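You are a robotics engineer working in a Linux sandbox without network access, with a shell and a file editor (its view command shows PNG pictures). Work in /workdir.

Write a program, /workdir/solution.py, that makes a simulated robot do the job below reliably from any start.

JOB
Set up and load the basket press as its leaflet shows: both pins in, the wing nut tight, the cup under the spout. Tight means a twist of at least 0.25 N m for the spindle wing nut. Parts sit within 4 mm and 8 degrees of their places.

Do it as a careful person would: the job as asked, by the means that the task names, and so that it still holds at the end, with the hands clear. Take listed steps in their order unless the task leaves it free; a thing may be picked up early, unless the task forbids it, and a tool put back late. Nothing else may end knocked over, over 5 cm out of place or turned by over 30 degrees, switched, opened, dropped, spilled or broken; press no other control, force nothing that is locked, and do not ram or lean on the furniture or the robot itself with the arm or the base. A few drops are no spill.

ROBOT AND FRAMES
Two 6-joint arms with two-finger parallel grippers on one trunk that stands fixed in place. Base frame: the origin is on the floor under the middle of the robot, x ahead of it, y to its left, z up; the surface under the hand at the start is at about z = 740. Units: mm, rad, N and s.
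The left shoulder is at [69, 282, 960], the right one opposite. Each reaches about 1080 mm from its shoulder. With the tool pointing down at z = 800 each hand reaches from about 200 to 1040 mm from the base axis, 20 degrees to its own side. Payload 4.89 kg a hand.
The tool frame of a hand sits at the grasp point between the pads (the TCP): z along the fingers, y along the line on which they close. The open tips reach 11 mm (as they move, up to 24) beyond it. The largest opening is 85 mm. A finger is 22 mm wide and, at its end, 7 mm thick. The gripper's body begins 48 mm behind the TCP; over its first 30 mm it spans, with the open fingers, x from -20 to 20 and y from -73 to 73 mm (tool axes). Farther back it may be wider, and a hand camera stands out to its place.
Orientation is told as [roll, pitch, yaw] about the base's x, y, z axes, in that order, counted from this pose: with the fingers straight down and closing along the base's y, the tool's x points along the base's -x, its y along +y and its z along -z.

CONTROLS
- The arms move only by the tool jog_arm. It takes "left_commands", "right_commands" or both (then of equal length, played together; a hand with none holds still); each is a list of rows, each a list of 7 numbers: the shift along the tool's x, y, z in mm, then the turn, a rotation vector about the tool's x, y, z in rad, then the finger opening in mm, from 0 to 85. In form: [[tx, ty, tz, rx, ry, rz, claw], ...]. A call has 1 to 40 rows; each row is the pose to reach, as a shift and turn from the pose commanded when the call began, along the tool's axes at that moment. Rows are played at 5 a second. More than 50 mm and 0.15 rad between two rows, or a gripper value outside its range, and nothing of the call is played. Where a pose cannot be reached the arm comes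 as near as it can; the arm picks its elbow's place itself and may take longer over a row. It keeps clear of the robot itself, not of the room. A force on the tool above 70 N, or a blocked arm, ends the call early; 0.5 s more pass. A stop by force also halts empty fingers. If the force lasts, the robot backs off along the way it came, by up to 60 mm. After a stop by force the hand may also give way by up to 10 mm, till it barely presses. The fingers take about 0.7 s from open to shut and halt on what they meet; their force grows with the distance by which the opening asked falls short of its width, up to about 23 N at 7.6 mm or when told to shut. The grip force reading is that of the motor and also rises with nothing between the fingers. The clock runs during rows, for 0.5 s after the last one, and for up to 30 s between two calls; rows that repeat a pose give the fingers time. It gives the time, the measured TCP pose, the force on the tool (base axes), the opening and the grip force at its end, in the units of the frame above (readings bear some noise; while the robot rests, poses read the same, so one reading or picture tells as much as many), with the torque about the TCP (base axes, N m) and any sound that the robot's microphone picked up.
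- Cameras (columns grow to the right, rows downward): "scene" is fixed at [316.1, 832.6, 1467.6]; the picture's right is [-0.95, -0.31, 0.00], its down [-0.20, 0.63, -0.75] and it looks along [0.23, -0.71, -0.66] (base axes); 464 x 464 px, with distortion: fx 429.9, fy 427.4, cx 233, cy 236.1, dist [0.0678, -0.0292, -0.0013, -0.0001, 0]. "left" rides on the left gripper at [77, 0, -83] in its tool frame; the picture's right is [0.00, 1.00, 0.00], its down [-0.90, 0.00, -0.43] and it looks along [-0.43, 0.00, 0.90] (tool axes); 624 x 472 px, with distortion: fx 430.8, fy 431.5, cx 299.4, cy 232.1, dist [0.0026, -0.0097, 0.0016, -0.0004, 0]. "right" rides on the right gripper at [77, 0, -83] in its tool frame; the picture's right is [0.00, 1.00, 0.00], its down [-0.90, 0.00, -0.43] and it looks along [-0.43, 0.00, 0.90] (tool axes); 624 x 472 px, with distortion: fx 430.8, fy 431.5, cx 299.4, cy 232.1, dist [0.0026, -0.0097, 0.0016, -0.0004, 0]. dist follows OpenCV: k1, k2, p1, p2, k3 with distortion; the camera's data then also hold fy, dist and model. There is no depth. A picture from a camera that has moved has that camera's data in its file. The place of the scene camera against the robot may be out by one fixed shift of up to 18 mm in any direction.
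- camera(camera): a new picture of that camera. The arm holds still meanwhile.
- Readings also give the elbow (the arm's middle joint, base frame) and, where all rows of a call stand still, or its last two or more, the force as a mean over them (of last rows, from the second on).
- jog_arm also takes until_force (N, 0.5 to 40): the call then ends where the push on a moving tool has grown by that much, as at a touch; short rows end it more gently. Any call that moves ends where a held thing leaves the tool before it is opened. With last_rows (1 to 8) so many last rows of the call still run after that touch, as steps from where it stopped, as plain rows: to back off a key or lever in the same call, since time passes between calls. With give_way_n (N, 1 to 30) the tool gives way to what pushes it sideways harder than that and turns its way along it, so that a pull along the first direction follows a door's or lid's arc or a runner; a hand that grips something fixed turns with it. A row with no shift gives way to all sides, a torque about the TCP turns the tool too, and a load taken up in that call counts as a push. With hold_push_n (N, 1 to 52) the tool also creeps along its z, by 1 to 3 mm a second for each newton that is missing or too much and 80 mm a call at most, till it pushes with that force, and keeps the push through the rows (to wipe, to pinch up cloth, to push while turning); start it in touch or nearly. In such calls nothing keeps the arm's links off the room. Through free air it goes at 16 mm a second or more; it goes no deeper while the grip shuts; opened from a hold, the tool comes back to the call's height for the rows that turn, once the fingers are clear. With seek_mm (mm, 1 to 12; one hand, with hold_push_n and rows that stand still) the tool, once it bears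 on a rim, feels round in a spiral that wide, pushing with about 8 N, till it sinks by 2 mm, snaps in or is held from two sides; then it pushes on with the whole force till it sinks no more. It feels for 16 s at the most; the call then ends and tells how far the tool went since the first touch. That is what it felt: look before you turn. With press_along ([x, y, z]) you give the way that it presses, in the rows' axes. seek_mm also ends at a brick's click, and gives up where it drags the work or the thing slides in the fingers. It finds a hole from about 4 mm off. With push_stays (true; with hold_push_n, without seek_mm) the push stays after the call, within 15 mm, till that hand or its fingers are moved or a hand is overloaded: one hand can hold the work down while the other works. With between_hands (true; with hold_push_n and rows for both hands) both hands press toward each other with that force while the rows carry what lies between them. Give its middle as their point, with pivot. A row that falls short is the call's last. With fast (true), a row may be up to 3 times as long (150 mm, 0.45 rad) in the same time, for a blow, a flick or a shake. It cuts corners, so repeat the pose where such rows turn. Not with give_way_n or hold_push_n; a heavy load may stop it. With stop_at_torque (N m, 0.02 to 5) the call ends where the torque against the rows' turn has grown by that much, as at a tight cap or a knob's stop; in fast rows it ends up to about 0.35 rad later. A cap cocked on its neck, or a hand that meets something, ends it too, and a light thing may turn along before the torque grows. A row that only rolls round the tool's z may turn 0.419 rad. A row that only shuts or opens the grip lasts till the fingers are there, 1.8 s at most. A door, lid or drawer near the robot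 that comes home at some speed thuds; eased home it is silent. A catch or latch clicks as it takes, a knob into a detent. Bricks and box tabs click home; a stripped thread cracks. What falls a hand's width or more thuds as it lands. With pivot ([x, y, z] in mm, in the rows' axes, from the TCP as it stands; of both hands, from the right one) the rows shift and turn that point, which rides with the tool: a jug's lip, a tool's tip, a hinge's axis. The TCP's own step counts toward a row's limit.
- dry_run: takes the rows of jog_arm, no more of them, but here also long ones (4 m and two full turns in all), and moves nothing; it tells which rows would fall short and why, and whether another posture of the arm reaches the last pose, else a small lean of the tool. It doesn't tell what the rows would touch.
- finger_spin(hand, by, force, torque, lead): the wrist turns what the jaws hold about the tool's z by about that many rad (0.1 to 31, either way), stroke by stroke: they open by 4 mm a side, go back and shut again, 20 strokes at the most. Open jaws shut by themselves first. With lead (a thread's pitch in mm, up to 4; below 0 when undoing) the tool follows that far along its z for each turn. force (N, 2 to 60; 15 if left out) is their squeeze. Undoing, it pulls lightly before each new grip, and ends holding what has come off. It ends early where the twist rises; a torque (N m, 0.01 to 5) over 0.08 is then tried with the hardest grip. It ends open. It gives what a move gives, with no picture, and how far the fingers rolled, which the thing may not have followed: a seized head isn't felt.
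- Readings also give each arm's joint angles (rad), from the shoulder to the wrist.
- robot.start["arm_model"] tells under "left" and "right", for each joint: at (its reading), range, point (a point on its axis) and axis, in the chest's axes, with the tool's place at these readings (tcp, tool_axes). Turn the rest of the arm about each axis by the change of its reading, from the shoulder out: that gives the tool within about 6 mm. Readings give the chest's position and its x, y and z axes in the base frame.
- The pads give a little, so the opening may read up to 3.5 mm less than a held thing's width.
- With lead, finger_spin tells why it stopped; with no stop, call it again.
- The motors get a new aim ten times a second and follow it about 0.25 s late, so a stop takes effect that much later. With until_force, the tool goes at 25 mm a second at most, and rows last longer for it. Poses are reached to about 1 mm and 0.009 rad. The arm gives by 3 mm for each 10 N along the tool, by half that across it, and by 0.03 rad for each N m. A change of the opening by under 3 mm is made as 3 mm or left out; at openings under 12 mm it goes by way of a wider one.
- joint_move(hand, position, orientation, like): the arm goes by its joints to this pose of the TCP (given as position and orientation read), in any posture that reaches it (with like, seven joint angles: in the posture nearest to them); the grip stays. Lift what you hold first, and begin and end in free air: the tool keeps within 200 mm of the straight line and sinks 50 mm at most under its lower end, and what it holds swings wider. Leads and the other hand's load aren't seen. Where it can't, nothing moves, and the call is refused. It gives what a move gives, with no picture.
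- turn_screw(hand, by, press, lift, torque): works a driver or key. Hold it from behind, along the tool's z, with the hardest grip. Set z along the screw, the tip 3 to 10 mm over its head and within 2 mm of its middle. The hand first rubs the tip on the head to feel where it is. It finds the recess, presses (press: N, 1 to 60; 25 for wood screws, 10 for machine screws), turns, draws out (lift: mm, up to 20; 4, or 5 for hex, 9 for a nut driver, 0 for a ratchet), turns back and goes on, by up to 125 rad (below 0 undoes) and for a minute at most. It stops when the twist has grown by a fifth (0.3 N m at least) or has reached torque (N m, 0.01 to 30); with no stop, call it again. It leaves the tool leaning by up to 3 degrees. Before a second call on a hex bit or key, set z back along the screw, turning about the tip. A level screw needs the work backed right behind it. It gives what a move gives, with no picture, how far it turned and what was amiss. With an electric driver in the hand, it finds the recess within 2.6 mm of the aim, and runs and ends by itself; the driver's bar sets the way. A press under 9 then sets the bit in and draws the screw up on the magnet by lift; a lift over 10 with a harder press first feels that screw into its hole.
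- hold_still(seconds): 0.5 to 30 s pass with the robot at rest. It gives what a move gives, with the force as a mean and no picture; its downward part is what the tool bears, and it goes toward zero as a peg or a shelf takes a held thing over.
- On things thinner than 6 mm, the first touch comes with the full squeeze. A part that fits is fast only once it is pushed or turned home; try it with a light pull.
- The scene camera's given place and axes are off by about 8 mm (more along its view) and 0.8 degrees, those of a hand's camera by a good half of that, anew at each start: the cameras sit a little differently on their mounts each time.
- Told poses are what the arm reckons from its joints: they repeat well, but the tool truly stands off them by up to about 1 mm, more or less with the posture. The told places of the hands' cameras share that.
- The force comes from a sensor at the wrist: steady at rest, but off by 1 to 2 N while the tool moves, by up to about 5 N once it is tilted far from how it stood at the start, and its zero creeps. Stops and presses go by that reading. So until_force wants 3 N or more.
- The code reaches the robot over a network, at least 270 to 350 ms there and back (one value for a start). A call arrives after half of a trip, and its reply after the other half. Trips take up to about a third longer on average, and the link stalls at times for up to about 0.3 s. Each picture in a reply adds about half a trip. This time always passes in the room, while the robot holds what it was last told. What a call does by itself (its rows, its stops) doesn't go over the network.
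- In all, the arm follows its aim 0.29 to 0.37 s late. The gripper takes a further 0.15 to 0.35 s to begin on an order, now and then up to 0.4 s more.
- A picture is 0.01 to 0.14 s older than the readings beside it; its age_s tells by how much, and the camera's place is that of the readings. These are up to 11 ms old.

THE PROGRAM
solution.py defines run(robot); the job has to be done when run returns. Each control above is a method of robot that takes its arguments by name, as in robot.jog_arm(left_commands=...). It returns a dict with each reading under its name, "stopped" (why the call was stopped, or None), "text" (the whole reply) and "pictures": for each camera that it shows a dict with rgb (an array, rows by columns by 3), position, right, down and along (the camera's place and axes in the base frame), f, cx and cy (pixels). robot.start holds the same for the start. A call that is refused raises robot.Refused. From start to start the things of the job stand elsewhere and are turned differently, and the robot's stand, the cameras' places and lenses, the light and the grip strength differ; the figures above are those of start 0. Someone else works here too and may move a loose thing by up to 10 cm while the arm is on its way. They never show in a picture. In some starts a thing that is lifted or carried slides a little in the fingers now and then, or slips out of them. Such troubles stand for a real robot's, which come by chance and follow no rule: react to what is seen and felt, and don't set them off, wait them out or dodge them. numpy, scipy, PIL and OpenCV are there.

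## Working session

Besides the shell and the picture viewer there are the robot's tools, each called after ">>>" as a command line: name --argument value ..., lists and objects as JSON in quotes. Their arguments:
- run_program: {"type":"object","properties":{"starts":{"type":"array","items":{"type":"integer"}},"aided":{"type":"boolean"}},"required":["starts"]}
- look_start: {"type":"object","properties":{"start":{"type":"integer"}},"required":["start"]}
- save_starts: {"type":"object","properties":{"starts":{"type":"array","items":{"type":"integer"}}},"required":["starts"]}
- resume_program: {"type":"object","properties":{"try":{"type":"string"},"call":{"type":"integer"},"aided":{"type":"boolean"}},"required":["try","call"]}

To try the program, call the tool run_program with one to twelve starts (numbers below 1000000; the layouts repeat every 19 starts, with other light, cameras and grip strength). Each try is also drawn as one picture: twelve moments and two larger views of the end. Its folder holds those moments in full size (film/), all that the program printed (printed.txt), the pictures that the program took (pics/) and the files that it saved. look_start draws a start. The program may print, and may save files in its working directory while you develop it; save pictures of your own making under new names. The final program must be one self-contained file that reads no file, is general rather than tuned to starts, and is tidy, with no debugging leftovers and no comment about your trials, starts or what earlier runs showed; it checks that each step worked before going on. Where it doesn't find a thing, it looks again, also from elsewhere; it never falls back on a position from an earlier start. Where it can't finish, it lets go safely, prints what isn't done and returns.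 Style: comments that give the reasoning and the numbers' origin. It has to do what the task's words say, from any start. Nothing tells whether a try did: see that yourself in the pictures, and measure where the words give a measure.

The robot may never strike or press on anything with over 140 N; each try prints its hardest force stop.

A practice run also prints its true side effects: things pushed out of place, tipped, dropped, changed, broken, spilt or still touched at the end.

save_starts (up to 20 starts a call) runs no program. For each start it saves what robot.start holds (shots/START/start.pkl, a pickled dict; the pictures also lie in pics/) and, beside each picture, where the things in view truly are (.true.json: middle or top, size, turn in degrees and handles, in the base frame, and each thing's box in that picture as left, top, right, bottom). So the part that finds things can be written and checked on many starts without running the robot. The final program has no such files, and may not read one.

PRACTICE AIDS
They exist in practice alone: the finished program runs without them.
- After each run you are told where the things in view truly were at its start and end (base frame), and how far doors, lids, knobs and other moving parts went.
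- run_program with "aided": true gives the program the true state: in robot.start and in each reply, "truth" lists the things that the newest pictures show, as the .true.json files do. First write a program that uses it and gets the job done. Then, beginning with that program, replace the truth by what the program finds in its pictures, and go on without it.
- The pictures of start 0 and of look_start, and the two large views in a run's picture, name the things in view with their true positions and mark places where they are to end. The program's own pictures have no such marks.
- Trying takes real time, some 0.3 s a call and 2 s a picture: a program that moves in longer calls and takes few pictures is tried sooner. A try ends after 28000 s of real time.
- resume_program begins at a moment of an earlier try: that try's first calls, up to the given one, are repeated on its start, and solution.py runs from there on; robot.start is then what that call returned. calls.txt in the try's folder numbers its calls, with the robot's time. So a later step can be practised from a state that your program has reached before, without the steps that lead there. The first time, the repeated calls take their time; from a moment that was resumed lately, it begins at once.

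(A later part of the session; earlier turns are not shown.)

View /workdir/view/a.png

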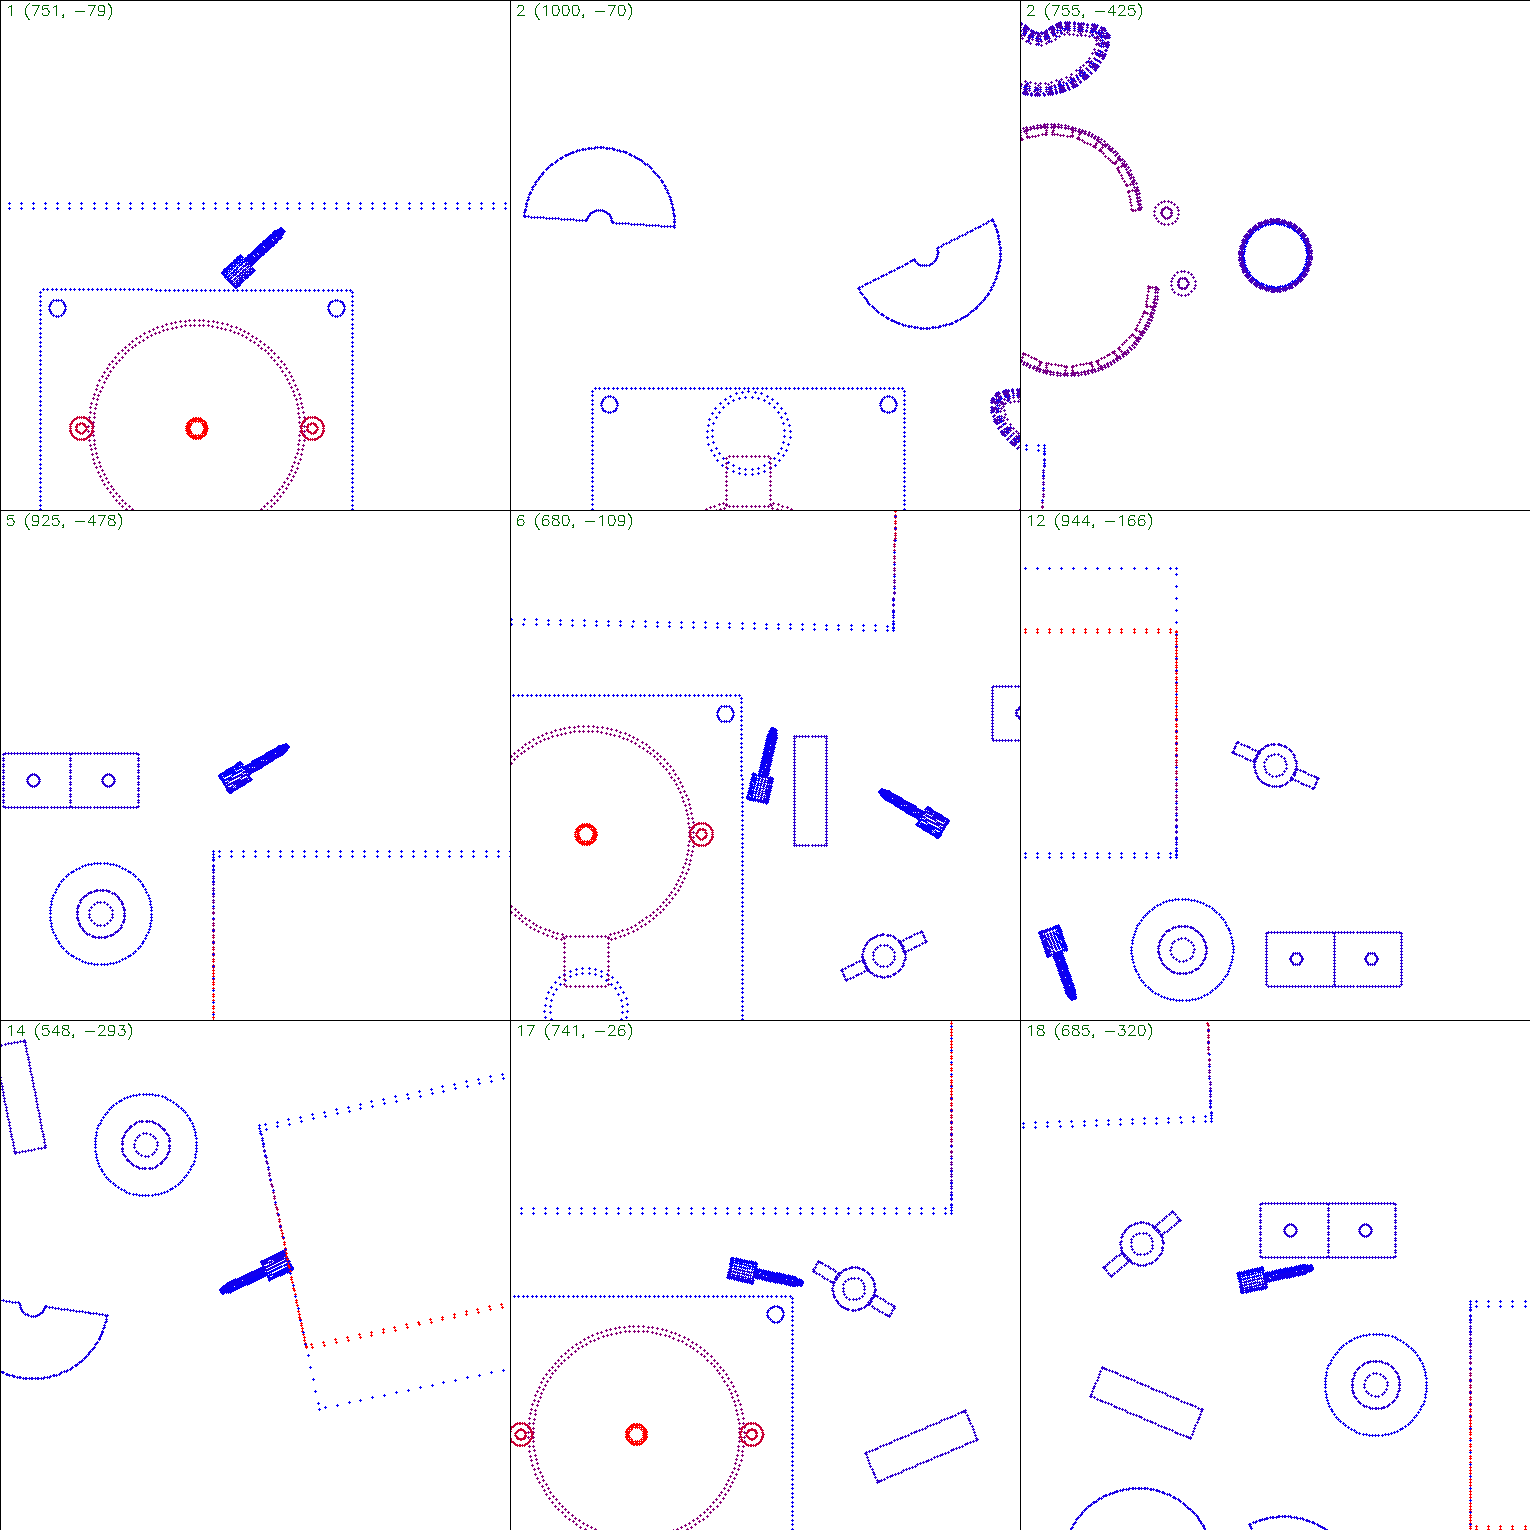

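```bash
cd /workdir; ls; wc -l src/*.py dev/*.py; ls runs | tail -20
```

```text
dev
pics
runs
shots
solution.py
src
start0
view
    94 src/a_geom.py
   141 src/b_shape.py
    67 src/c_kit.py
   247 src/d_vision.py
   198 src/e_find.py
   127 src/f_body.py
   275 src/g_arm.py
   218 src/h_plan.py
   169 src/i_bench.py
   385 src/j_job.py
    61 dev/L.py
    13 dev/b1.py
    42 dev/b2.py
    18 dev/b3.py
    12 dev/build.py
    26 dev/c1.py
     9 dev/c2.py
    27 dev/c3.py
    30 dev/c4.py
     5 dev/c5.py
    11 dev/e1.py
    38 dev/e2.py
    28 dev/e3.py
     7 dev/ed.py
    14 dev/f1.py
    15 dev/f2.py
    21 dev/fake.py
    19 dev/grip.py
    39 dev/lib0.py
    13 dev/map.py
    69 dev/meas.py
    26 dev/meas2.py
    28 dev/meas3.py
    14 dev/montage.py
    40 dev/shapes_try.py
    19 dev/survey.py
    23 dev/t1.py
    21 dev/t10.py
    13 dev/t2.py
    25 dev/t3.py
    33 dev/t4.py
    11 dev/t5.py
    16 dev/t6.py
    35 dev/t7.py
    14 dev/t8.py
    30 dev/t9.py
    11 dev/tk.py
     6 dev/tr.py
    28 dev/vis0.py
   115 dev/wrap.py
    39 dev/x_nut.py
    19 dev/x_nut2.py
  3004 total
009_start0
010_start3
010_start4
010_start7
011_start3
012_start3
013_start3
014_start3
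015_start19
015_start20
015_start21
015_start22
015_start23
015_start24
015_start25
015_start26
015_start27
015_start28
015_start29
015_start30
```

```bash
cd /workdir; cat src/a_geom.py src/b_shape.py src/c_kit.py
```

```text
import contextlib
import copy
import functools
import heapq
import itertools

import cv2
import numpy as np
from scipy import ndimage
from scipy.spatial.distance import cdist
from scipy.spatial.transform import Rotation

# --------------------------------------------------------------------------------------
# Poses: 4 x 4 matrices, mm and rad.
# --------------------------------------------------------------------------------------
UP = np.array([0.0, 0.0, 1.0])
TOOL_DOWN = np.diag([-1.0, 1.0, -1.0, 1.0])  # the tool's axes at roll = pitch = yaw = 0


def pose(position=(0, 0, 0), turn=(0, 0, 0)):
    """A pose from a position and a rotation vector."""
    T = np.eye(4)
    T[:3, :3] = cv2.Rodrigues(np.array(turn, float))[0]
    T[:3, 3] = position
    return T


def flat(x=0.0, y=0.0, z=0.0, yaw=0.0):
    """An upright pose."""
    return pose((x, y, z), (0, 0, yaw))


def inv(T):
    out = np.eye(4)
    out[:3, :3] = T[:3, :3].T
    out[:3, 3] = -T[:3, :3].T @ T[:3, 3]
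    return out


def apply(T, points):
    return np.asarray(points, float) @ T[:3, :3].T + T[:3, 3]


def shifted(T, by):
    """The pose moved along the base's axes."""
    out = T.copy()
    out[:3, 3] += by
    return out


def turn_of(T):
    return Rotation.from_matrix(T[:3, :3]).as_rotvec()


def twist_of(T):
    return np.r_[T[:3, 3], turn_of(T)]


def yaw_of(T):
    return np.arctan2(T[1, 0] - T[0, 1], T[0, 0] + T[1, 1])


def tilt_of(T):
    return np.arccos(np.clip(T[2, 2], -1, 1))


def wrap(angle, period=2 * np.pi):
    return (angle + period / 2) % period - period / 2


def unit(v):
    v = np.asarray(v, float)
    return v / np.maximum(np.linalg.norm(v, axis=-1, keepdims=True), 1e-9)


def gap(A, B):
    """Distance and angle between two poses."""
    D = inv(A) @ B
    return np.linalg.norm(D[:3, 3]), np.linalg.norm(turn_of(D))


def between(A, B, share):
    """The pose part of the way from A to B: straight line, steady turn."""
    D = inv(A) @ B
    return A @ pose(D[:3, 3] * share, turn_of(D) * share)


def steps(A, B, step):
    """Poses from A on to B, at most step mm and 0.12 rad apart."""
    distance, angle = gap(A, B)
    count = int(max(distance / step, angle / 0.12)) + 1
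    return [between(A, B, (k + 1) / count) for k in range(count)]


# --------------------------------------------------------------------------------------
# Shapes: every thing is a few upright solids, which give both its edges and its bulk.
# --------------------------------------------------------------------------------------
def arc(radius, start, end, centre=(0, 0), count=12):
    angles = np.linspace(start, end, count)
    return np.c_[np.cos(angles), np.sin(angles)] * radius + centre


def disc(radius, x=0.0, y=0.0):
    count = int(np.clip(1.5 * radius, 20, 72))
    return arc(radius, 0, 2 * np.pi, (x, y), count + 1)[:-1]


def box(x0, x1, y0, y1):
    return np.array([(x0, y0), (x1, y0), (x1, y1), (x0, y1)], float)


def turned(outline, angle):
    c, s = np.cos(angle), np.sin(angle)
    return outline @ np.array([[c, s], [-s, c]])


def inset(outline, by):
    """The outline with every side moved inward."""
    along = unit(np.roll(outline, -1, 0) - outline)
    before = np.roll(along, 1, 0)
    corner = (along + before) / (1 + (along * before).sum(1))[:, None]
    return outline + by * corner[:, ::-1] * (-1, 1)


class Solid:
    """An outline (counter-clockwise) drawn upward through levels, perhaps with a hole.

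    A level is a height, or a height and how far the outline is drawn in there.
    edges names the edges that show in a picture: t(op), b(ottom), s(ides).
    """

    def __init__(self, outline, *levels, hole=None, edges="tbs"):
        self.outline, self.hole, self.edges = outline, hole, edges
        self.levels = [level if isinstance(level, tuple) else (level, 0.0) for level in levels]

    def edge_rows(self, step):
        """Per edge point: place, direction, and the normals of the two faces that meet there."""
        rows = []

        def add(starts, ends, face_a, face_b):
            for a, b, first, second in zip(starts, ends, face_a, face_b):
                count = max(1, int(np.linalg.norm(b - a) / step + 0.37))
                for share in (np.arange(count) + 0.5) / count:
                    rows.append((*(a + share * (b - a)), *unit(b - a), *first, *second))

        for loop in (self.outline, self.hole):
            if loop is None:
                continue
            outer = loop is self.outline
            rings = [np.c_[inset(loop, by) if outer else loop[::-1], np.full(len(loop), z)]
                     for z, by in self.levels]
            cap = np.tile(UP, (len(loop), 1))
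            faces = [unit(np.cross(np.roll(low, -1, 0) - low, high - low))
                     for low, high in zip(rings, rings[1:])]
            for k, (ring, below, above) in enumerate(zip(rings, [-cap] + faces, faces + [cap])):
                place = "b" if k == 0 else "t" if k == len(faces) else "s"
                if place in self.edges and (outer or place == "t"):
                    add(ring, np.roll(ring, -1, 0), below, above)
            if outer and "s" in self.edges:
                for low, high, face in zip(rings, rings[1:], faces):
                    add(low, high, face, np.roll(face, 1, 0))
        return rows


class Shape:
    PAD = 30.0  # the distance maps reach this far round the shape

    def __init__(self, *solids, step=2.0, cell=0.5, by_hue=False):
        self.solids, self.cell, self.by_hue = solids, cell, by_hue
        rows = np.array([row for solid in solids for row in solid.edge_rows(step)]).reshape(-1, 12)
        self.points, self.along, self.face_a, self.face_b = np.split(rows, 4, axis=1)
        self.sharp = (self.face_a * self.face_b).sum(1) < 0.6  # faces over 53 degrees apart

        # The bulk: one slab between each two levels, as a map of distances to its outline.
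        slabs = [(inset(s.outline, max(a[1], b[1])), s.hole, a[0], b[0])
                 for s in solids for a, b in zip(s.levels, s.levels[1:])]
        self.bottoms, self.tops = np.array([slab[2:] for slab in slabs], float).T
        corners = np.vstack([slab[0] for slab in slabs])
        self.low = np.r_[corners.min(0), self.bottoms.min()]
        self.high = np.r_[corners.max(0), self.tops.max()]
        self.middle = (self.low + self.high) / 2
        self.radius = np.linalg.norm(self.high - self.low) / 2
        self.origin = self.low[:2] - self.PAD
        size = np.ceil((self.high[:2] + self.PAD - self.origin) / cell).astype(int)
        self.maps = np.empty((*size, len(slabs)), np.float32)
        for k, (outline, hole, _, _) in enumerate(slabs):
            mask = np.zeros(size[::-1], np.uint8)
            for loop, value in ((outline, 1), (hole, 0)):
                if loop is not None:
                    cells = np.round((loop - self.origin) / cell * 16).astype(np.int32)
                    cv2.fillPoly(mask, [cells], value, shift=4)
            outside, inside = (cv2.distanceTransform(m, cv2.DIST_L2, cv2.DIST_MASK_PRECISE)
                               for m in (1 - mask, mask))
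            self.maps[..., k] = (outside - np.maximum(inside - 1, 0)).T * cell
        # For sight lines: a bit per slab, by place and by height. The slabs are shrunk a
        # little so that an edge does not hide itself.
        bits = 1 << np.arange(len(slabs))
        heights = np.arange(self.low[2], self.high[2] + cell, cell)[:, None]
        self.place_bits = (self.maps < -0.5 * cell) @ bits
        self.height_bits = ((heights >= self.bottoms) & (heights <= self.tops)) @ bits
        self.height_bits[[0, -1]] = 0

    def distance(self, points):
        """Distance of points (in the shape's frame) from the bulk; below 0 inside."""
        cells = np.round((points[:, :2] - self.origin) / self.cell).astype(int)
        held = np.clip(cells, 0, np.array(self.maps.shape[:2]) - 1)
        side = self.maps[held[:, 0], held[:, 1]] + np.hypot(*(cells - held).T)[:, None] * self.cell
        height = np.maximum(self.bottoms - points[:, 2:], points[:, 2:] - self.tops)
        outside = np.hypot(np.maximum(side, 0), np.maximum(height, 0))
        return (outside + np.minimum(np.maximum(side, height), 0)).min(1)

    def hides(self, points, eye):
        """Which points the bulk hides from the eye (all in the shape's frame)."""
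        length = np.linalg.norm(eye - points, axis=1)
        way = unit(eye - points) + 1e-9
        near, far = (self.low - points) / way, (self.high - points) / way
        enter = np.maximum(np.minimum(near, far).max(1), 2 * self.cell)
        leave = np.minimum(np.maximum(near, far).min(1), length)
        hidden = enter < leave
        if hidden.any():
            enter, leave = enter[hidden, None], leave[hidden, None]
            along = np.minimum(enter + np.arange(0, (leave - enter).max(), 2 * self.cell), leave)
            samples = points[hidden, None] + way[hidden, None] * along[..., None]
            x, y, z = np.moveaxis((samples - (*self.origin, self.low[2])) / self.cell + 0.5, -1, 0).astype(int)
            hidden[hidden] = (self.place_bits[x, y] & self.height_bits.take(z, mode="clip")).any(1)
        return hidden

    def seen_from(self, eye):
        """Indices of the edge points that show: creases, and the outlines of round faces."""
        way = eye - self.points
        a, b = (way * self.face_a).sum(1) > 0, (way * self.face_b).sum(1) > 0
        index = np.flatnonzero(np.where(self.sharp, a | b, a != b))
        return index[~self.hides(self.points[index], eye)]


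# --------------------------------------------------------------------------------------
# The kit, in mm. The sizes were measured by fitting these shapes to close pictures.
# The press's frame lies on the table under the spindle, with x away from the spout.
# --------------------------------------------------------------------------------------
TABLE = 740.0  # the table's height in the base frame, as the task gives it
BASE_TOP, FLOOR, POST_TOP, SPINDLE_TOP = 6.0, 65.5, 111.5, 196.0
POST_Y, CUP_X, CUP_LEVEL = 77.0, -116.6, 8.0
HALF_HEIGHT, BAG_HEIGHT, BOARD_HEIGHT, BLOCK_HEIGHT, PLATE_HEIGHT = 72.0, 52.0, 14.0, 26.0, 22.0
BLACK_LUG_TOP, SILVER_LUG_TOP = 53.5, 61.0
PIN_SHAFT, PIN_HEAD = 32.0, 17.5
RIM = FLOOR + HALF_HEIGHT

PRESS = Shape(
    Solid(box(-146.4, 92.3, -104, 104), 0, BASE_TOP, edges="t"),
    *(Solid(disc(5.4, x, y), BASE_TOP, 11, edges="t") for x in (-135.9, 80.2) for y in (-93, 93)),
    Solid(disc(27.7, -116.9), BASE_TOP, 7.4, hole=disc(24.2, -116.9), edges="t"),
    Solid(np.vstack([arc(72, -2.93, 2.93, count=68), arc(68.9, 2.93, -2.93, count=68)]),
          FLOOR, 74.6, edges="t"),
    Solid(disc(72), FLOOR - 3, FLOOR, edges=""),
    Solid(box(-101.6, -68, -14.6, 14.6), FLOOR - 3, 72, edges="t"),
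    *(Solid(disc(7.5, 0, y), BASE_TOP, POST_TOP, hole=disc(3.35, 0, y), edges="ts")
      for y in (-POST_Y, POST_Y)),
    Solid(disc(6.9), FLOOR, SPINDLE_TOP - 4, (SPINDLE_TOP + 0.3, 1.8), edges="ts"),
    step=3.0)


def basket_half(lug_top):
    """Ten staves, two hoops, two lugs; x runs from the basket's axis to the middle stave gap."""
    staves = [Solid(turned(box(53.6, 58.9, -6.55, 6.55), (k - 4.5) * np.pi / 10), 0, 71.6, edges="ts")
              for k in range(10)]
    hoop = np.vstack([arc(60.3, -1.53, 1.53, count=40), arc(58.6, 1.53, -1.53, count=40)])
    lugs = [Solid(disc(8.1, 0, y), lug_top - 6.7, lug_top, hole=disc(3.45, 0, y), edges="tb")
            for y in (-POST_Y, POST_Y)]
    return Shape(*staves, Solid(hoop, 10.4, 24.4, edges="tb"), Solid(hoop, 47.3, 61.3, edges="tb"), *lugs)


def mirrored(half_outline):
    """A whole outline from its half with y >= 0."""
    upper = np.array(half_outline, float)
    return np.vstack([upper[:-1], upper[:0:-1] * (1, -1)])


# The cloth shines grey toward its outline, so that only the hue shows where a bag ends.
BAG = Shape(Solid(
    mirrored([(50, 0), (49.2, 8.3), (47, 16.8), (43.4, 24.8), (38, 32.2), (31.3, 39), (23.2, 44.1), (15.4, 46.6),
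              (8.7, 46.8), (4.3, 43.4), (2.1, 37.1), (1.2, 28), (0.7, 19), (1.4, 12.8), (4.4, 7.7), (7.4, 3.7),
              (8.4, 0)]),
    (0, 8), (3, 4), (9, 0.9), 22, (41, 0.6), (46.5, 2.6), (50, 5.3), (BAG_HEIGHT, 8)), step=3.0, by_hue=True)
BOARD = Shape(Solid(np.vstack([arc(50.2, -1.553, 1.553, count=40), arc(8.6, 1.466, -1.466, count=10)]),
                    0, BOARD_HEIGHT))
BLOCK = Shape(Solid(box(-36.2, 36.2, -10.4, 10.4), 0.3, BLOCK_HEIGHT - 0.3))
PLATE = Shape(Solid(disc(33.9), 0, 8.2, hole=disc(7.9), edges="tb"),
              Solid(disc(16), 8.2, PLATE_HEIGHT, hole=disc(7.9)))
NUT = Shape(Solid(disc(14.2), 0, 22, hole=disc(7.4)),
            Solid(box(13.3, 29.6, -3.8, 3.8), 4.7, 22.8), Solid(box(-29.6, -13.3, -3.8, 3.8), 4.7, 22.8))
CUP = Shape(Solid(disc(24), (0, 2.8), (14, 1.9), (28, 0.9), 41.5, hole=disc(22.5)))
PIN = Shape(Solid(disc(6.9), 0.3, PIN_HEAD - 0.8, (PIN_HEAD - 0.2, 0.45)),
            Solid(disc(2.9), (-PIN_SHAFT, 1.5), 5 - PIN_SHAFT, 0, edges="bs"), step=1.5, cell=0.25)
PIN_BLOCK = Shape(Solid(box(-45, 0, -18, 18), 0, 22, hole=disc(3.8, -25), edges="t"),
                  Solid(box(0, 45, -18, 18), 0, 22, hole=disc(3.8, 25), edges="t"))
# A leaflet's easel, drawn lying on its side: a panel that leans back by 30 degrees, a foot
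# plate, and the room between them, where its struts stand.
EASEL = Shape(Solid(np.array([(0, 0), (3, 0), (152, 264), (150, 265)], float), -210, 210),
              Solid(box(0, 193, 0, 2), -210, 210),
              Solid(np.array([(3, 0), (193, 0), (151, 262)], float), -195, 195, edges=""), step=8, cell=1.0)
```

```bash
cd /workdir; cat src/d_vision.py src/e_find.py
```

```text
# --------------------------------------------------------------------------------------
# Seeing: a shape's pose is fitted to the edges in pictures.
# --------------------------------------------------------------------------------------
EDGE_FLOOR = 4.0  # grey levels per pixel: a weaker slope is grain or a soft shadow
HUE_WEIGHTS = (50, 0, 150)  # turn a tint into about as many grey levels


def tint(colour):
    """Brightness, redness and blueness as logarithms, so that light and cast only add to them."""
    red, green, blue = np.moveaxis(np.log(np.maximum(colour, 0) + 8.0), -1, 0)
    return np.stack([(red + green + blue) / 3, red - green, blue - green], -1)


class Lens:
    """What a hand's told poses are off by, and how its camera sees the table.

    offset: how the camera truly sits on its mount. zeros: what each joint's reading is off by.
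    """

    def __init__(self):
        self.offset, self.zeros, self.wood = np.eye(4), np.zeros(6), np.zeros(3)

    def correction(self, screws):
        """From told to true poses, in a posture whose joints move the hand by these screws."""
        twist = screws @ self.zeros
        return pose(twist[:3], twist[3:])


class View:
    """A picture, its camera, and the robot's own parts that stand in it."""

    def __init__(self, picture, lens, screws, blockers=()):
        self.lens, self.screws, self.blockers = lens, screws, list(blockers)
        self.image = cv2.GaussianBlur(np.asarray(picture["rgb"], np.float32), (0, 0), 0.7)
        self.size = np.array(self.image.shape[1::-1])
        self.focal = np.array([picture["f"], picture.get("fy", picture["f"])], float)
        self.centre = np.array([picture["cx"], picture["cy"]], float)
        self.bend = np.array(picture.get("dist", np.zeros(5)), float)
        u, _, vt = np.linalg.svd(np.array([picture[axis] for axis in ("right", "down", "along")], float).T)
        self.told = np.eye(4)
        self.told[:3, :3], self.told[:3, 3] = u @ vt, picture["position"]

    @property
    def pose(self):
        return self.lens.correction(self.screws) @ self.told @ self.lens.offset

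    @property
    def eye(self):
        return self.pose[:3, 3]

    def coarser(self, times):
        """This view with pixels that are so many times as wide."""
        view = copy.copy(self)
        view.image = cv2.resize(self.image, None, fx=1 / times, fy=1 / times, interpolation=cv2.INTER_AREA)
        view.size = np.array(view.image.shape[1::-1])
        view.focal, view.centre = self.focal / times, (self.centre + 0.5) / times - 0.5
        return view

    def project(self, points):
        local = apply(inv(self.pose), points)
        depth = np.maximum(local[..., 2], 1e-3)
        x, y = local[..., 0] / depth, local[..., 1] / depth
        r2 = np.minimum(x * x + y * y, 1.5)  # the lens model folds back far outside the picture
        k1, k2, p1, p2, k3 = self.bend
        radial = 1 + r2 * (k1 + r2 * (k2 + r2 * k3))
        inside = r2 < 1.5
        bent = np.stack([x * radial + inside * (2 * p1 * x * y + p2 * (r2 + 2 * x * x)),
                         y * radial + inside * (p1 * (r2 + 2 * y * y) + 2 * p2 * x * y)], -1)
        return bent * self.focal + self.centre

    def frames(self, pixels, border=3):
        return ((pixels > border) & (pixels < self.size - 1 - border)).all(-1)

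    def shows(self, points, others=()):
        """Which points lie in the picture and behind none of the (shape, pose) pairs."""
        shown = self.frames(self.project(points))
        for shape, T in self.blockers + list(others):
            if shown.any():
                back = inv(T)
                shown[shown] = ~shape.hides(apply(back, points[shown]), apply(back, self.eye))
        return shown

    def open_pixels(self, others=()):
        """A mask of the picture without its border, the fingers and the given (shape, pose) pairs."""
        mask = np.pad(np.ones(self.size[::-1] - 2, np.uint8), 1)
        for shape, T in self.blockers + list(others):
            for solid in shape.solids:
                corners = apply(T, [(*xy, z) for xy in solid.outline for z, _ in solid.levels])
                rods = np.linspace(corners[:, None], corners[None], 5).reshape(-1, 3)
                ahead = rods[apply(inv(self.pose), rods)[:, 2] > 10]
                if len(ahead):
                    pixels = np.clip(self.project(ahead), -2e4, 2e4).astype(np.int32)
                    cv2.fillConvexPoly(mask, cv2.convexHull(pixels), 0)
        return cv2.erode(mask, np.ones((7, 7), np.uint8))

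    def tints(self, points):
        """The tints at rows of points, against the table's."""
        return tint(self.sample(self.project(points))) - self.lens.wood

    def sample(self, pixels):
        return cv2.remap(self.image, pixels.astype(np.float32), None, cv2.INTER_CUBIC,
                         borderMode=cv2.BORDER_REPLICATE)


class Edges:
    """A shape's edge points in one view, with the picture's slope across each of them."""
    STEP = 0.5  # pixels

    def __init__(self, view, shape, T, reach, others=()):
        index = shape.seen_from(apply(inv(T), view.eye))
        index = index[::len(index) // 900 + 1]
        points = apply(T, shape.points[index])
        pixels = view.project(points)
        along = view.project(points + shape.along[index] @ T[:3, :3].T) - pixels
        camera = view.pose
        local = apply(inv(camera), points)
        scale = view.focal[0] / np.maximum(local[:, 2], 1)
        # An edge that points at the camera says nothing.
        keep = view.shows(points, others) & (np.linalg.norm(along, axis=1) > 0.2 * scale)
        self.points, self.count = points[keep], int(keep.sum())
        pixels, along, local = pixels[keep], unit(along[keep]), local[keep]
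        across = along[:, ::-1] * (1, -1)
        # How many pixels the edge moves across itself for 1 mm along each base axis.
        lean = -(across * local[:, :2]).sum(1) / local[:, 2]
        self.pull = np.c_[across, lean] @ camera[:3, :3].T * scale[keep, None]
        self.offsets = np.arange(-reach, reach + self.STEP / 2, self.STEP)
        self.slope = np.zeros((self.count, len(self.offsets)))
        if self.count:
            spots = np.arange(-reach - self.STEP, reach + 1.5 * self.STEP, self.STEP)
            line = pixels[:, None] + across[:, None] * spots[:, None]
            colours = sum(view.sample(line + k * along[:, None]) for k in (-1, 0, 1)) / 3
            if shape.by_hue:
                colours = tint(colours) * HUE_WEIGHTS
            self.slope = np.linalg.norm(colours[:, 2:] - colours[:, :-2], axis=2)
        self.peaks = np.zeros(self.slope.shape, bool)
        middle = self.slope[:, 1:-1]
        self.peaks[:, 1:-1] = (middle >= self.slope[:, :-2]) & (middle > self.slope[:, 2:]) & (middle > EDGE_FLOOR)
        self.strength = self.peaks * self.slope ** 2 / (self.slope ** 2 + (2.5 * EDGE_FLOOR) ** 2)

    def jacobian(self, frame):
        """Pixels across each edge per shift and turn of the shape along the axes of a frame."""
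        return np.hstack([self.pull @ frame[:3, :3],
                          np.cross(self.points - frame[:3, 3], self.pull) @ frame[:3, :3]])

    def nearest(self, width):
        """Offset (pixels) and strength of the likeliest edge at each point."""
        best = (self.strength * np.exp(-0.5 * (self.offsets / width) ** 2)).argmax(1)
        k, rows = np.clip(best, 1, len(self.offsets) - 2), np.arange(self.count)
        a, b, c = (self.slope[rows, k + i] for i in (-1, 0, 1))
        fine = np.clip(0.5 * (a - c) / np.minimum(a - 2 * b + c, -1e-6), -1, 1)
        return self.offsets[k] + fine * self.STEP, self.strength[rows, best]


def nudged(T, frame, twist):
    """The pose shifted and turned along the axes of a frame."""
    return frame @ pose(twist[:3], twist[3:]) @ inv(frame) @ T


def robust_solve(jacobian, offsets, weights, width, spread, drift=0.0):
    """Least squares that ignores offsets far over width; spread and drift are the prior."""
    step = np.zeros(jacobian.shape[1])
    for _ in range(6):
        # Neighbouring points share their errors, so each counts a quarter.
        w = 0.25 * weights / (1 + ((offsets - jacobian @ step) / width) ** 2) ** 2
        step = np.linalg.solve(jacobian.T @ (jacobian * w[:, None]) + np.diag(spread ** -2.0),
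                               jacobian.T @ (w * offsets) - drift / spread ** 2)
    return step


def coarse_search(edges, frame, spread):
    """The twist within about two spreads that lays most of the shape on edges."""
    jacobian = np.vstack([e.jacobian(frame) for e in edges])
    strength = np.vstack([e.strength for e in edges])
    thin = len(jacobian) // 400 + 1
    jacobian, strength = jacobian[::thin], strength[::thin]
    rng, rows = np.random.default_rng(0), np.arange(len(jacobian))
    tries = np.zeros((1, 6))
    for scatter, blur in ((1.0, 2.5), (0.4, 2.0), (0.2, 1.3), (0.08, 0.9)):
        soft = ndimage.gaussian_filter1d(strength, blur / Edges.STEP, axis=1, mode="constant")
        soft = np.minimum(soft * 2.5 * blur / Edges.STEP, 1)
        soft[:, [0, -1]] = 0
        tries = np.vstack([tries, tries[rng.integers(len(tries), size=2000)]
                           + rng.normal(size=(2000, 6)) * spread * scatter])
        cells = np.rint((tries @ jacobian.T - edges[0].offsets[0]) / Edges.STEP).astype(int)
        scores = soft[rows, np.clip(cells, 0, soft.shape[1] - 1)].mean(1)
        tries = tries[np.argsort(0.002 * ((tries / spread) ** 2).sum(1) - scores)[:25]]
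    return tries[0]


def fit(shape, guess, views, spread, others=(), axes=None):
    """The shape's pose near a guess, and the share of its edges that the pictures bear out.

    spread: how far off the guess may be (3 x mm, 3 x rad) along the axes of the pose
    `axes`, or else along the base's axes through the shape's middle.
    """
    spread = np.array(spread, float)
    frame = pose(apply(guess, shape.middle)) if axes is None else axes
    if shape.by_hue:  # hue is grainy and cloth is lumpy: a pixel need not be finer than 0.9 mm
        views = [view.coarser(max(1.0, 0.9 * view.focal[0] / np.linalg.norm(view.eye - frame[:3, 3]))) for view in views]
    edges = [Edges(view, shape, guess, 1, others) for view in views]
    views = [view for view, e in zip(views, edges) if e.count >= 12]
    if not views:
        return guess, 0.0
    swing = np.concatenate([np.linalg.norm(e.jacobian(frame) * spread, axis=1) for e in edges if e.count])
    reach = float(np.clip(np.ceil(2.5 * np.percentile(swing, 80)), 4, 45))
    twist = coarse_search([Edges(view, shape, guess, reach, others) for view in views], frame, spread)
    for reach in (4, 3, 2.5, 2.5):
        edges = [Edges(view, shape, nudged(guess, frame, twist), reach, others) for view in views]
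        offsets, weights = np.hstack([e.nearest(reach / 2) for e in edges])
        twist = twist + robust_solve(np.vstack([e.jacobian(frame) for e in edges]), offsets, weights,
                                     reach / 2.5, spread, twist)
    support = (weights * np.exp(-0.5 * offsets ** 2)).sum() / max(len(offsets), 12)
    return nudged(guess, frame, twist), float(support)


def calibrate(press, views, doubts):
    """Fit the press's pose and each hand's errors together; returns the pose and its support.

    Each view is first matched on its own, as far as doubt mm away. That finds the right edges
    even while the camera is still far off.
    """
    lenses = list(dict.fromkeys(view.lens for view in views))
    # The press stands level on the table. A camera is off by some 5 mm and half a degree, and
    # a joint by the 1.5 mrad that make a millimetre at the tool.
    spread = np.array([50, 50, 0.3, 1e-5, 1e-5, 1] + ([5, 5, 8] + [0.01] * 3 + [0.0015] * 6) * len(lenses))
    for doubt in doubts:
        frame, blocks, found = pose(apply(press, PRESS.middle)), [], []
        for view in views:
            seen = fit(PRESS, press, [view], [doubt] * 3 + [doubt / 600] * 3)[0] if doubt else press
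            edges, slip = Edges(view, PRESS, seen, 2.5), inv(frame) @ seen @ inv(press) @ frame
            block = np.zeros((edges.count, len(spread)))
            block[:, :6] = edges.jacobian(frame)
            column = 6 + 12 * lenses.index(view.lens)
            block[:, column:column + 12] = -np.c_[edges.jacobian(view.pose), edges.jacobian(np.eye(4)) @ view.screws]
            offsets, weights = edges.nearest(1.25)
            blocks.append(block)
            found.append((offsets + block[:, :6] @ twist_of(slip), weights * np.exp(-0.5 * offsets ** 2)))
        offsets, weights = np.hstack(found)
        drift = np.concatenate([(0, 0, press[2, 3] - TABLE, 0, 0, 0)]
                               + [np.r_[twist_of(lens.offset), lens.zeros] for lens in lenses])
        step = robust_solve(np.vstack(blocks), offsets, weights, 1.5 + 1.5 * doubt, spread, drift)
        press = nudged(press, frame, step[:6])
        for lens, change in zip(lenses, step[6:].reshape(-1, 12)):
            lens.offset, lens.zeros = lens.offset @ pose(change[:3], change[3:6]), lens.zeros + change[6:]
    return press, float(weights.sum() / max(len(weights), 12))


# --------------------------------------------------------------------------------------
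# Finding: the pictures are laid out as maps of level planes, and each kind's outline is
# slid and turned over the maps of the heights at which its edges lie.
# --------------------------------------------------------------------------------------
class Kind:
    """A sort of thing: its shape, how it rests on the table, and how often it repeats in a turn.

    patches: points on it, with the tint that they show against the table's and its scatter.
    bar: the least quality of a find. True ones have 0.4 to 0.75, look-alikes up to 0.4.
    """

    def __init__(self, name, shape, patches, repeats=1, rest=np.eye(4), cell=2.0, bar=0.39):
        self.name, self.shape, self.patches, self.bar = name, shape, patches, bar
        self.repeats, self.rest, self.cell = repeats, rest, cell
        seen = shape.seen_from(apply(inv(rest), 3000 * UP))
        points, along = apply(rest, shape.points[seen]), shape.along[seen] @ rest[:3, :3].T
        points[:, 2] = np.round(points[:, 2] / (3 * cell)) * 3 * cell
        share = (points[:, 2] == points[:, 2:]).mean(1)
        keep = (np.abs(along[:, 2]) < 0.5) & (share > 0.1)  # level edges, at the main heights
        self.points, self.headings = points[keep], np.arctan2(along[keep, 1], along[keep, 0])

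    def likeness(self, poses, views, masks):
        """From 0 to 1 for each pose: how well the colours there suit this kind."""
        poses, result = np.array(poses), 1.0
        for spots, middle, scatter in self.patches:
            points = np.einsum("nij,kj->nki", poses[:, :3, :3], spots) + poses[:, None, :3, 3]
            total, count = 0.03, 0.1  # what no view shows is in doubt
            for view, mask in zip(views, masks):
                seen = cv2.remap(mask, view.project(points).astype(np.float32), None, cv2.INTER_NEAREST)
                misfit = (((view.tints(points) - middle) / scatter) ** 2).sum(2)
                total, count = total + (seen / (1 + misfit / 12) ** 2).mean(1), count + seen.mean(1)
            result = result * total / count
        return result ** (1 / len(self.patches))


def ring(radius, z, sweep=np.pi, y=0.0, count=10):
    return np.c_[arc(radius, -sweep, sweep, (0, y), count), np.full(count, z)]


def half_kind(name, lug_top, lug_tint):
    lugs = np.vstack([ring(5.8, lug_top, y=y) for y in (-POST_Y, POST_Y)])
    return Kind(name, basket_half(lug_top), [(lugs, lug_tint, (0.2, 0.06, 0.06))], cell=3.0, bar=0.3)


# The tints are medians over hand pictures in many lights. Glossy things scatter widely.
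GREY, GREY_SCATTER = (-0.18, 0.13), (0.05, 0.05)
BLACK_HALF = half_kind("black-hooped half", BLACK_LUG_TOP, (-0.35, -0.11, 0.11))
SILVER_HALF = half_kind("silver-hooped half", SILVER_LUG_TOP, (0.55, -0.2, 0.17))
MASH_BAG = Kind("mash bag", BAG, [(ring(radius, BAG_HEIGHT, 1.1), (-0.3, 0.2, 0.27), (0.2, 0.07, 0.04))
                                  for radius in (20, 36)], cell=3.0, bar=0.15)
HALF_MOON = Kind("half-moon board", BOARD, [(ring(30, BOARD_HEIGHT, 1.3), (0.45, -0.12, 0), (0.17, 0.06, 0.08))], cell=3.0)
PRESS_BLOCK = Kind("press block", BLOCK, [(np.linspace((-28, 0, 26), (28, 0, 26), 9), (-0.1, -0.05, 0.07), (0.4, 0.09, 0.06))]
                   + [(np.linspace((-30, y, 0), (30, y, 0), 9), (-0.2, 0, 0), (0.4, 0.06, 0.06)) for y in (-30, 30)], 2)
THRUST_PLATE = Kind("thrust plate", PLATE, [(ring(27, 8), (0.1, 0.38, 0.11), (0.35, 0.22, 0.05))], 0)
WING_NUT = Kind("wing nut", NUT, [(ring(11, 22), (-0.3, *GREY), (0.35, *GREY_SCATTER))], 2)
MUST_CUP = Kind("cup", CUP, [(ring(12, 32), (0.2, *GREY), (0.3, *GREY_SCATTER))], 0)
BASKET_PIN = Kind("pin", PIN, [(np.linspace((-2, -4, 9), (-2, 4, 9), 7), (0.2, 0, -0.45), (0.3, 0.1, 0.17)),
                               (np.linspace((0, 0, -24), (0, 0, -6), 7), (0.45, *GREY), (0.3, *GREY_SCATTER))],
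                  rest=pose((0, 0, 7), (0, np.pi / 2, 0)))
PIN_HOLDER = Kind("pin block", PIN_BLOCK, [(ring(12, 22), (0.42, -0.1, -0.03), (0.17, 0.06, 0.08))], 2)
THE_PRESS = Kind("press", PRESS, [(ring(40, FLOOR), (0.1, 0.4, 0.11), (0.4, 0.3, 0.08))], cell=5.0)
EASEL_REST = pose((-96.5, 0, 0), (np.pi / 2, 0, 0))


def best_turns(maps, points, values, cell, period):
    """Slide and turn points over the maps of their heights; per cell, the best sum and its yaw.

    values(yaw) gives the vector that each point is multiplied with.
    """
    radius = np.linalg.norm(points[:, :2], axis=1).max()
    half, turns = int(radius / cell) + 2, int(period * radius / (2 * cell)) + 1
    maps = {z: cv2.copyMakeBorder(field, *[half] * 4, cv2.BORDER_CONSTANT) for z, field in maps.items()}
    best, best_yaw = -np.inf, 0.0
    for yaw in np.arange(turns) * period / turns:
        cells, weights, score = np.rint(turned(points[:, :2], yaw) / cell).astype(int) + half, values(yaw), 0
        for z, field in maps.items():
            pattern, here = np.zeros((2 * half + 1, 2 * half + 1, *field.shape[2:]), np.float32), points[:, 2] == z
            np.add.at(pattern, tuple(cells[here].T), weights[here])
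            score = score + cv2.matchTemplate(field, pattern, cv2.TM_CCORR) / len(points)
        best, best_yaw = np.maximum(best, score), np.where(score > best, yaw, best_yaw)
    return best, best_yaw


class Chart:
    """Bird's-eye maps of the part of the table between two corners, made from several views."""

    def __init__(self, views, low, high, table, others=()):
        self.views, self.low, self.high, self.table, self.others = views, low, high, table, others
        self.masks = [view.open_pixels(others) for view in views]
        self.layers = {}

    def grid(self, cell, height=0.0):
        x, y = np.meshgrid(*(np.arange(self.low[k], self.high[k], cell) for k in (0, 1)), indexing="ij")
        return np.dstack([x, y, np.full(x.shape, self.table + height)])

    def laid_out(self, images, cell, height):
        """Each view's image on the plane at that height, and where on it the view has sight."""
        points = self.grid(cell, height)
        for view, image, mask in zip(self.views, images, self.masks):
            pixels = view.project(points).astype(np.float32)
            blur = 0.35 * cell * view.focal[0] / max(view.eye[2] - points[0, 0, 2], 100)
            yield (cv2.remap(cv2.GaussianBlur(image, (0, 0), blur), pixels, None, cv2.INTER_LINEAR),
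                   cv2.erode(cv2.remap(mask, pixels, None, cv2.INTER_NEAREST), None))

    def edges(self, cell, height):
        """Per cell the edge there, as a vector at twice its angle and at most 1 long."""
        if (cell, height) not in self.layers:
            total, count = 0, 0
            for colour, seen in self.laid_out([view.image for view in self.views], cell, height):
                x, y = (cv2.Sobel(colour, -1, *order, scale=1 / 8) for order in ((0, 1), (1, 0)))
                edge = np.dstack([(y * y - x * x).sum(2), -2 * (x * y).sum(2)])
                edge /= np.linalg.norm(edge, axis=2, keepdims=True) + (2.5 * EDGE_FLOOR) ** 2
                total, count = total + edge * seen[..., None], count + seen[..., None]
            self.layers[cell, height] = (total / np.maximum(count, 1)).astype(np.float32)
        return self.layers[cell, height]

    def matches(self, kind):
        """Poses of a kind on the table that suit the edges and the colours, the likeliest first."""
        def doubled(yaw):
            return np.c_[np.cos(2 * (kind.headings + yaw)), np.sin(2 * (kind.headings + yaw))]

        maps = {z: self.edges(kind.cell, z) for z in set(kind.points[:, 2])}
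        best, yaws = best_turns(maps, kind.points, doubled, kind.cell, kind.repeats and 2 * np.pi / kind.repeats)
        peaks = np.nonzero((best == ndimage.maximum_filter(best, 3)) & (best > 0.08))
        poses = [flat(*place, yaw) @ kind.rest for place, yaw in zip(self.grid(kind.cell)[peaks], yaws[peaks])]
        if not poses:
            return []
        scores = best[peaks] * kind.likeness(poses, self.views, self.masks)
        return [poses[k] for k in np.argsort(-scores)[:300] if scores[k] > 0.15 * scores.max()]

    def find(self, kind, others):
        """(quality, pose) of what looks like a kind and overlaps none of the others, the best first."""
        tried, found = [], []
        for guess in self.matches(kind):
            repeated = any(d < 10 and a < 0.3 for d, a in (gap(guess, T) for T in tried))
            if len(tried) < 10 and not repeated and not overlaps(kind.shape, guess, others):
                tried.append(guess)
                T, support = fit(kind.shape, guess, self.views, (1.5 * kind.cell, 1.5 * kind.cell, 0.01, 1e-5, 1e-5, 0.12), others)
                found.append((support * kind.likeness([T], self.views, self.masks)[0] ** 0.5, T))
        kept = []
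        for quality, T in sorted(found, key=lambda pair: -pair[0]):
            if not overlaps(kind.shape, T, others + [(kind.shape, U) for _, U in kept]):
                kept.append((quality, T))
        return kept

    def easel(self):
        """The pose of an easel that covers white paper and has table round it, or None."""
        cell, images = 10.0, []
        for view in self.views:
            bright, red, blue = np.moveaxis(tint(view.image) - view.lens.wood, -1, 0)
            paper, warm = (bright > 0.1) & (red < -0.14) & (blue > 0.09), (red > -0.08) & (blue < 0.07)
            images.append(np.float32(paper - 2.0 * warm))
        spots = [(x, 0) for x in range(10, 190, 35)] + [(z * 150 / 265, z) for z in (40, 80, 120, 160, 200, 250)]
        on = [(x, z, y) for x, z in spots for y in range(-200, 201, 20)]
        beside = [(x, 0, y) for x in (-15, 208) for y in range(-200, 201, 20)]
        beside += [(x, z, y) for x, z in spots for y in (-225, 225)]
        points, signs = np.round(apply(EASEL_REST, on + beside)), np.repeat((1, -1), (len(on), len(beside)))
        maps = {z: np.clip(sum(votes * seen for votes, seen in self.laid_out(images, cell, z)), -1, 1)
                for z in set(points[:, 2])}
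        best, yaws = best_turns(maps, points, lambda yaw: signs, cell, 2 * np.pi)
        peak = np.unravel_index(best.argmax(), best.shape)
        if best[peak] < 0.18:  # the table round any patch that is hidden gives about 0.1
            return None
        # The paper does not tell front from back; the edges do.
        fits = [fit(EASEL, flat(*self.grid(cell)[peak], yaws[peak] + turn) @ EASEL_REST, self.views,
                    (10, 10, 0.01, 1e-5, 1e-5, 0.05), self.others) for turn in (0, np.pi)]
        return max(fits, key=lambda pair: pair[1])[0]

    def bare(self, cell=4.0):
        """The places on the table, and how far from each the nearest edge or strange colour is."""
        odd, plain = 0, 0
        for view, (colour, seen) in zip(self.views, self.laid_out([view.image for view in self.views], cell, 0)):
            tints = tint(colour) - view.lens.wood
            slope = np.hypot(*np.gradient(tints[..., 0]))
            strange = (np.abs(tints[..., 1:]).max(2) > 0.09) | (slope > 0.1)
            odd, plain = odd + seen * strange, plain + seen * ~strange
        return self.grid(cell), ndimage.distance_transform_edt(np.pad(plain > odd, 1))[1:-1, 1:-1] * cell


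def overlaps(shape, T, others):
    """Whether a good part of the shape would lie in one of the (shape, pose) pairs, or the reverse."""
    def sunk(distances):
        return (distances < -1.5).mean() > 0.1 or (distances < 2).mean() > 0.5

    return any(sunk(a.distance(apply(D, b.points[::5])))
               for other, U in others
               if np.linalg.norm(apply(T, shape.middle) - apply(U, other.middle)) < shape.radius + other.radius
               for a, b, D in ((shape, other, inv(T) @ U), (other, shape, inv(U) @ T)))


def learn_wood(views, table):
    """Note each camera's tint of the table, which fills most of what it sees."""
    spots = np.array([(x, y, table) for x in range(400, 900, 10) for y in range(-450, 450, 10)])
    for lens in {view.lens for view in views}:
        seen = [view.sample(view.project(spots)[None])[0][view.shows(spots)] for view in views if view.lens is lens]
        lens.wood = tint(np.median(np.vstack(seen), 0))
```

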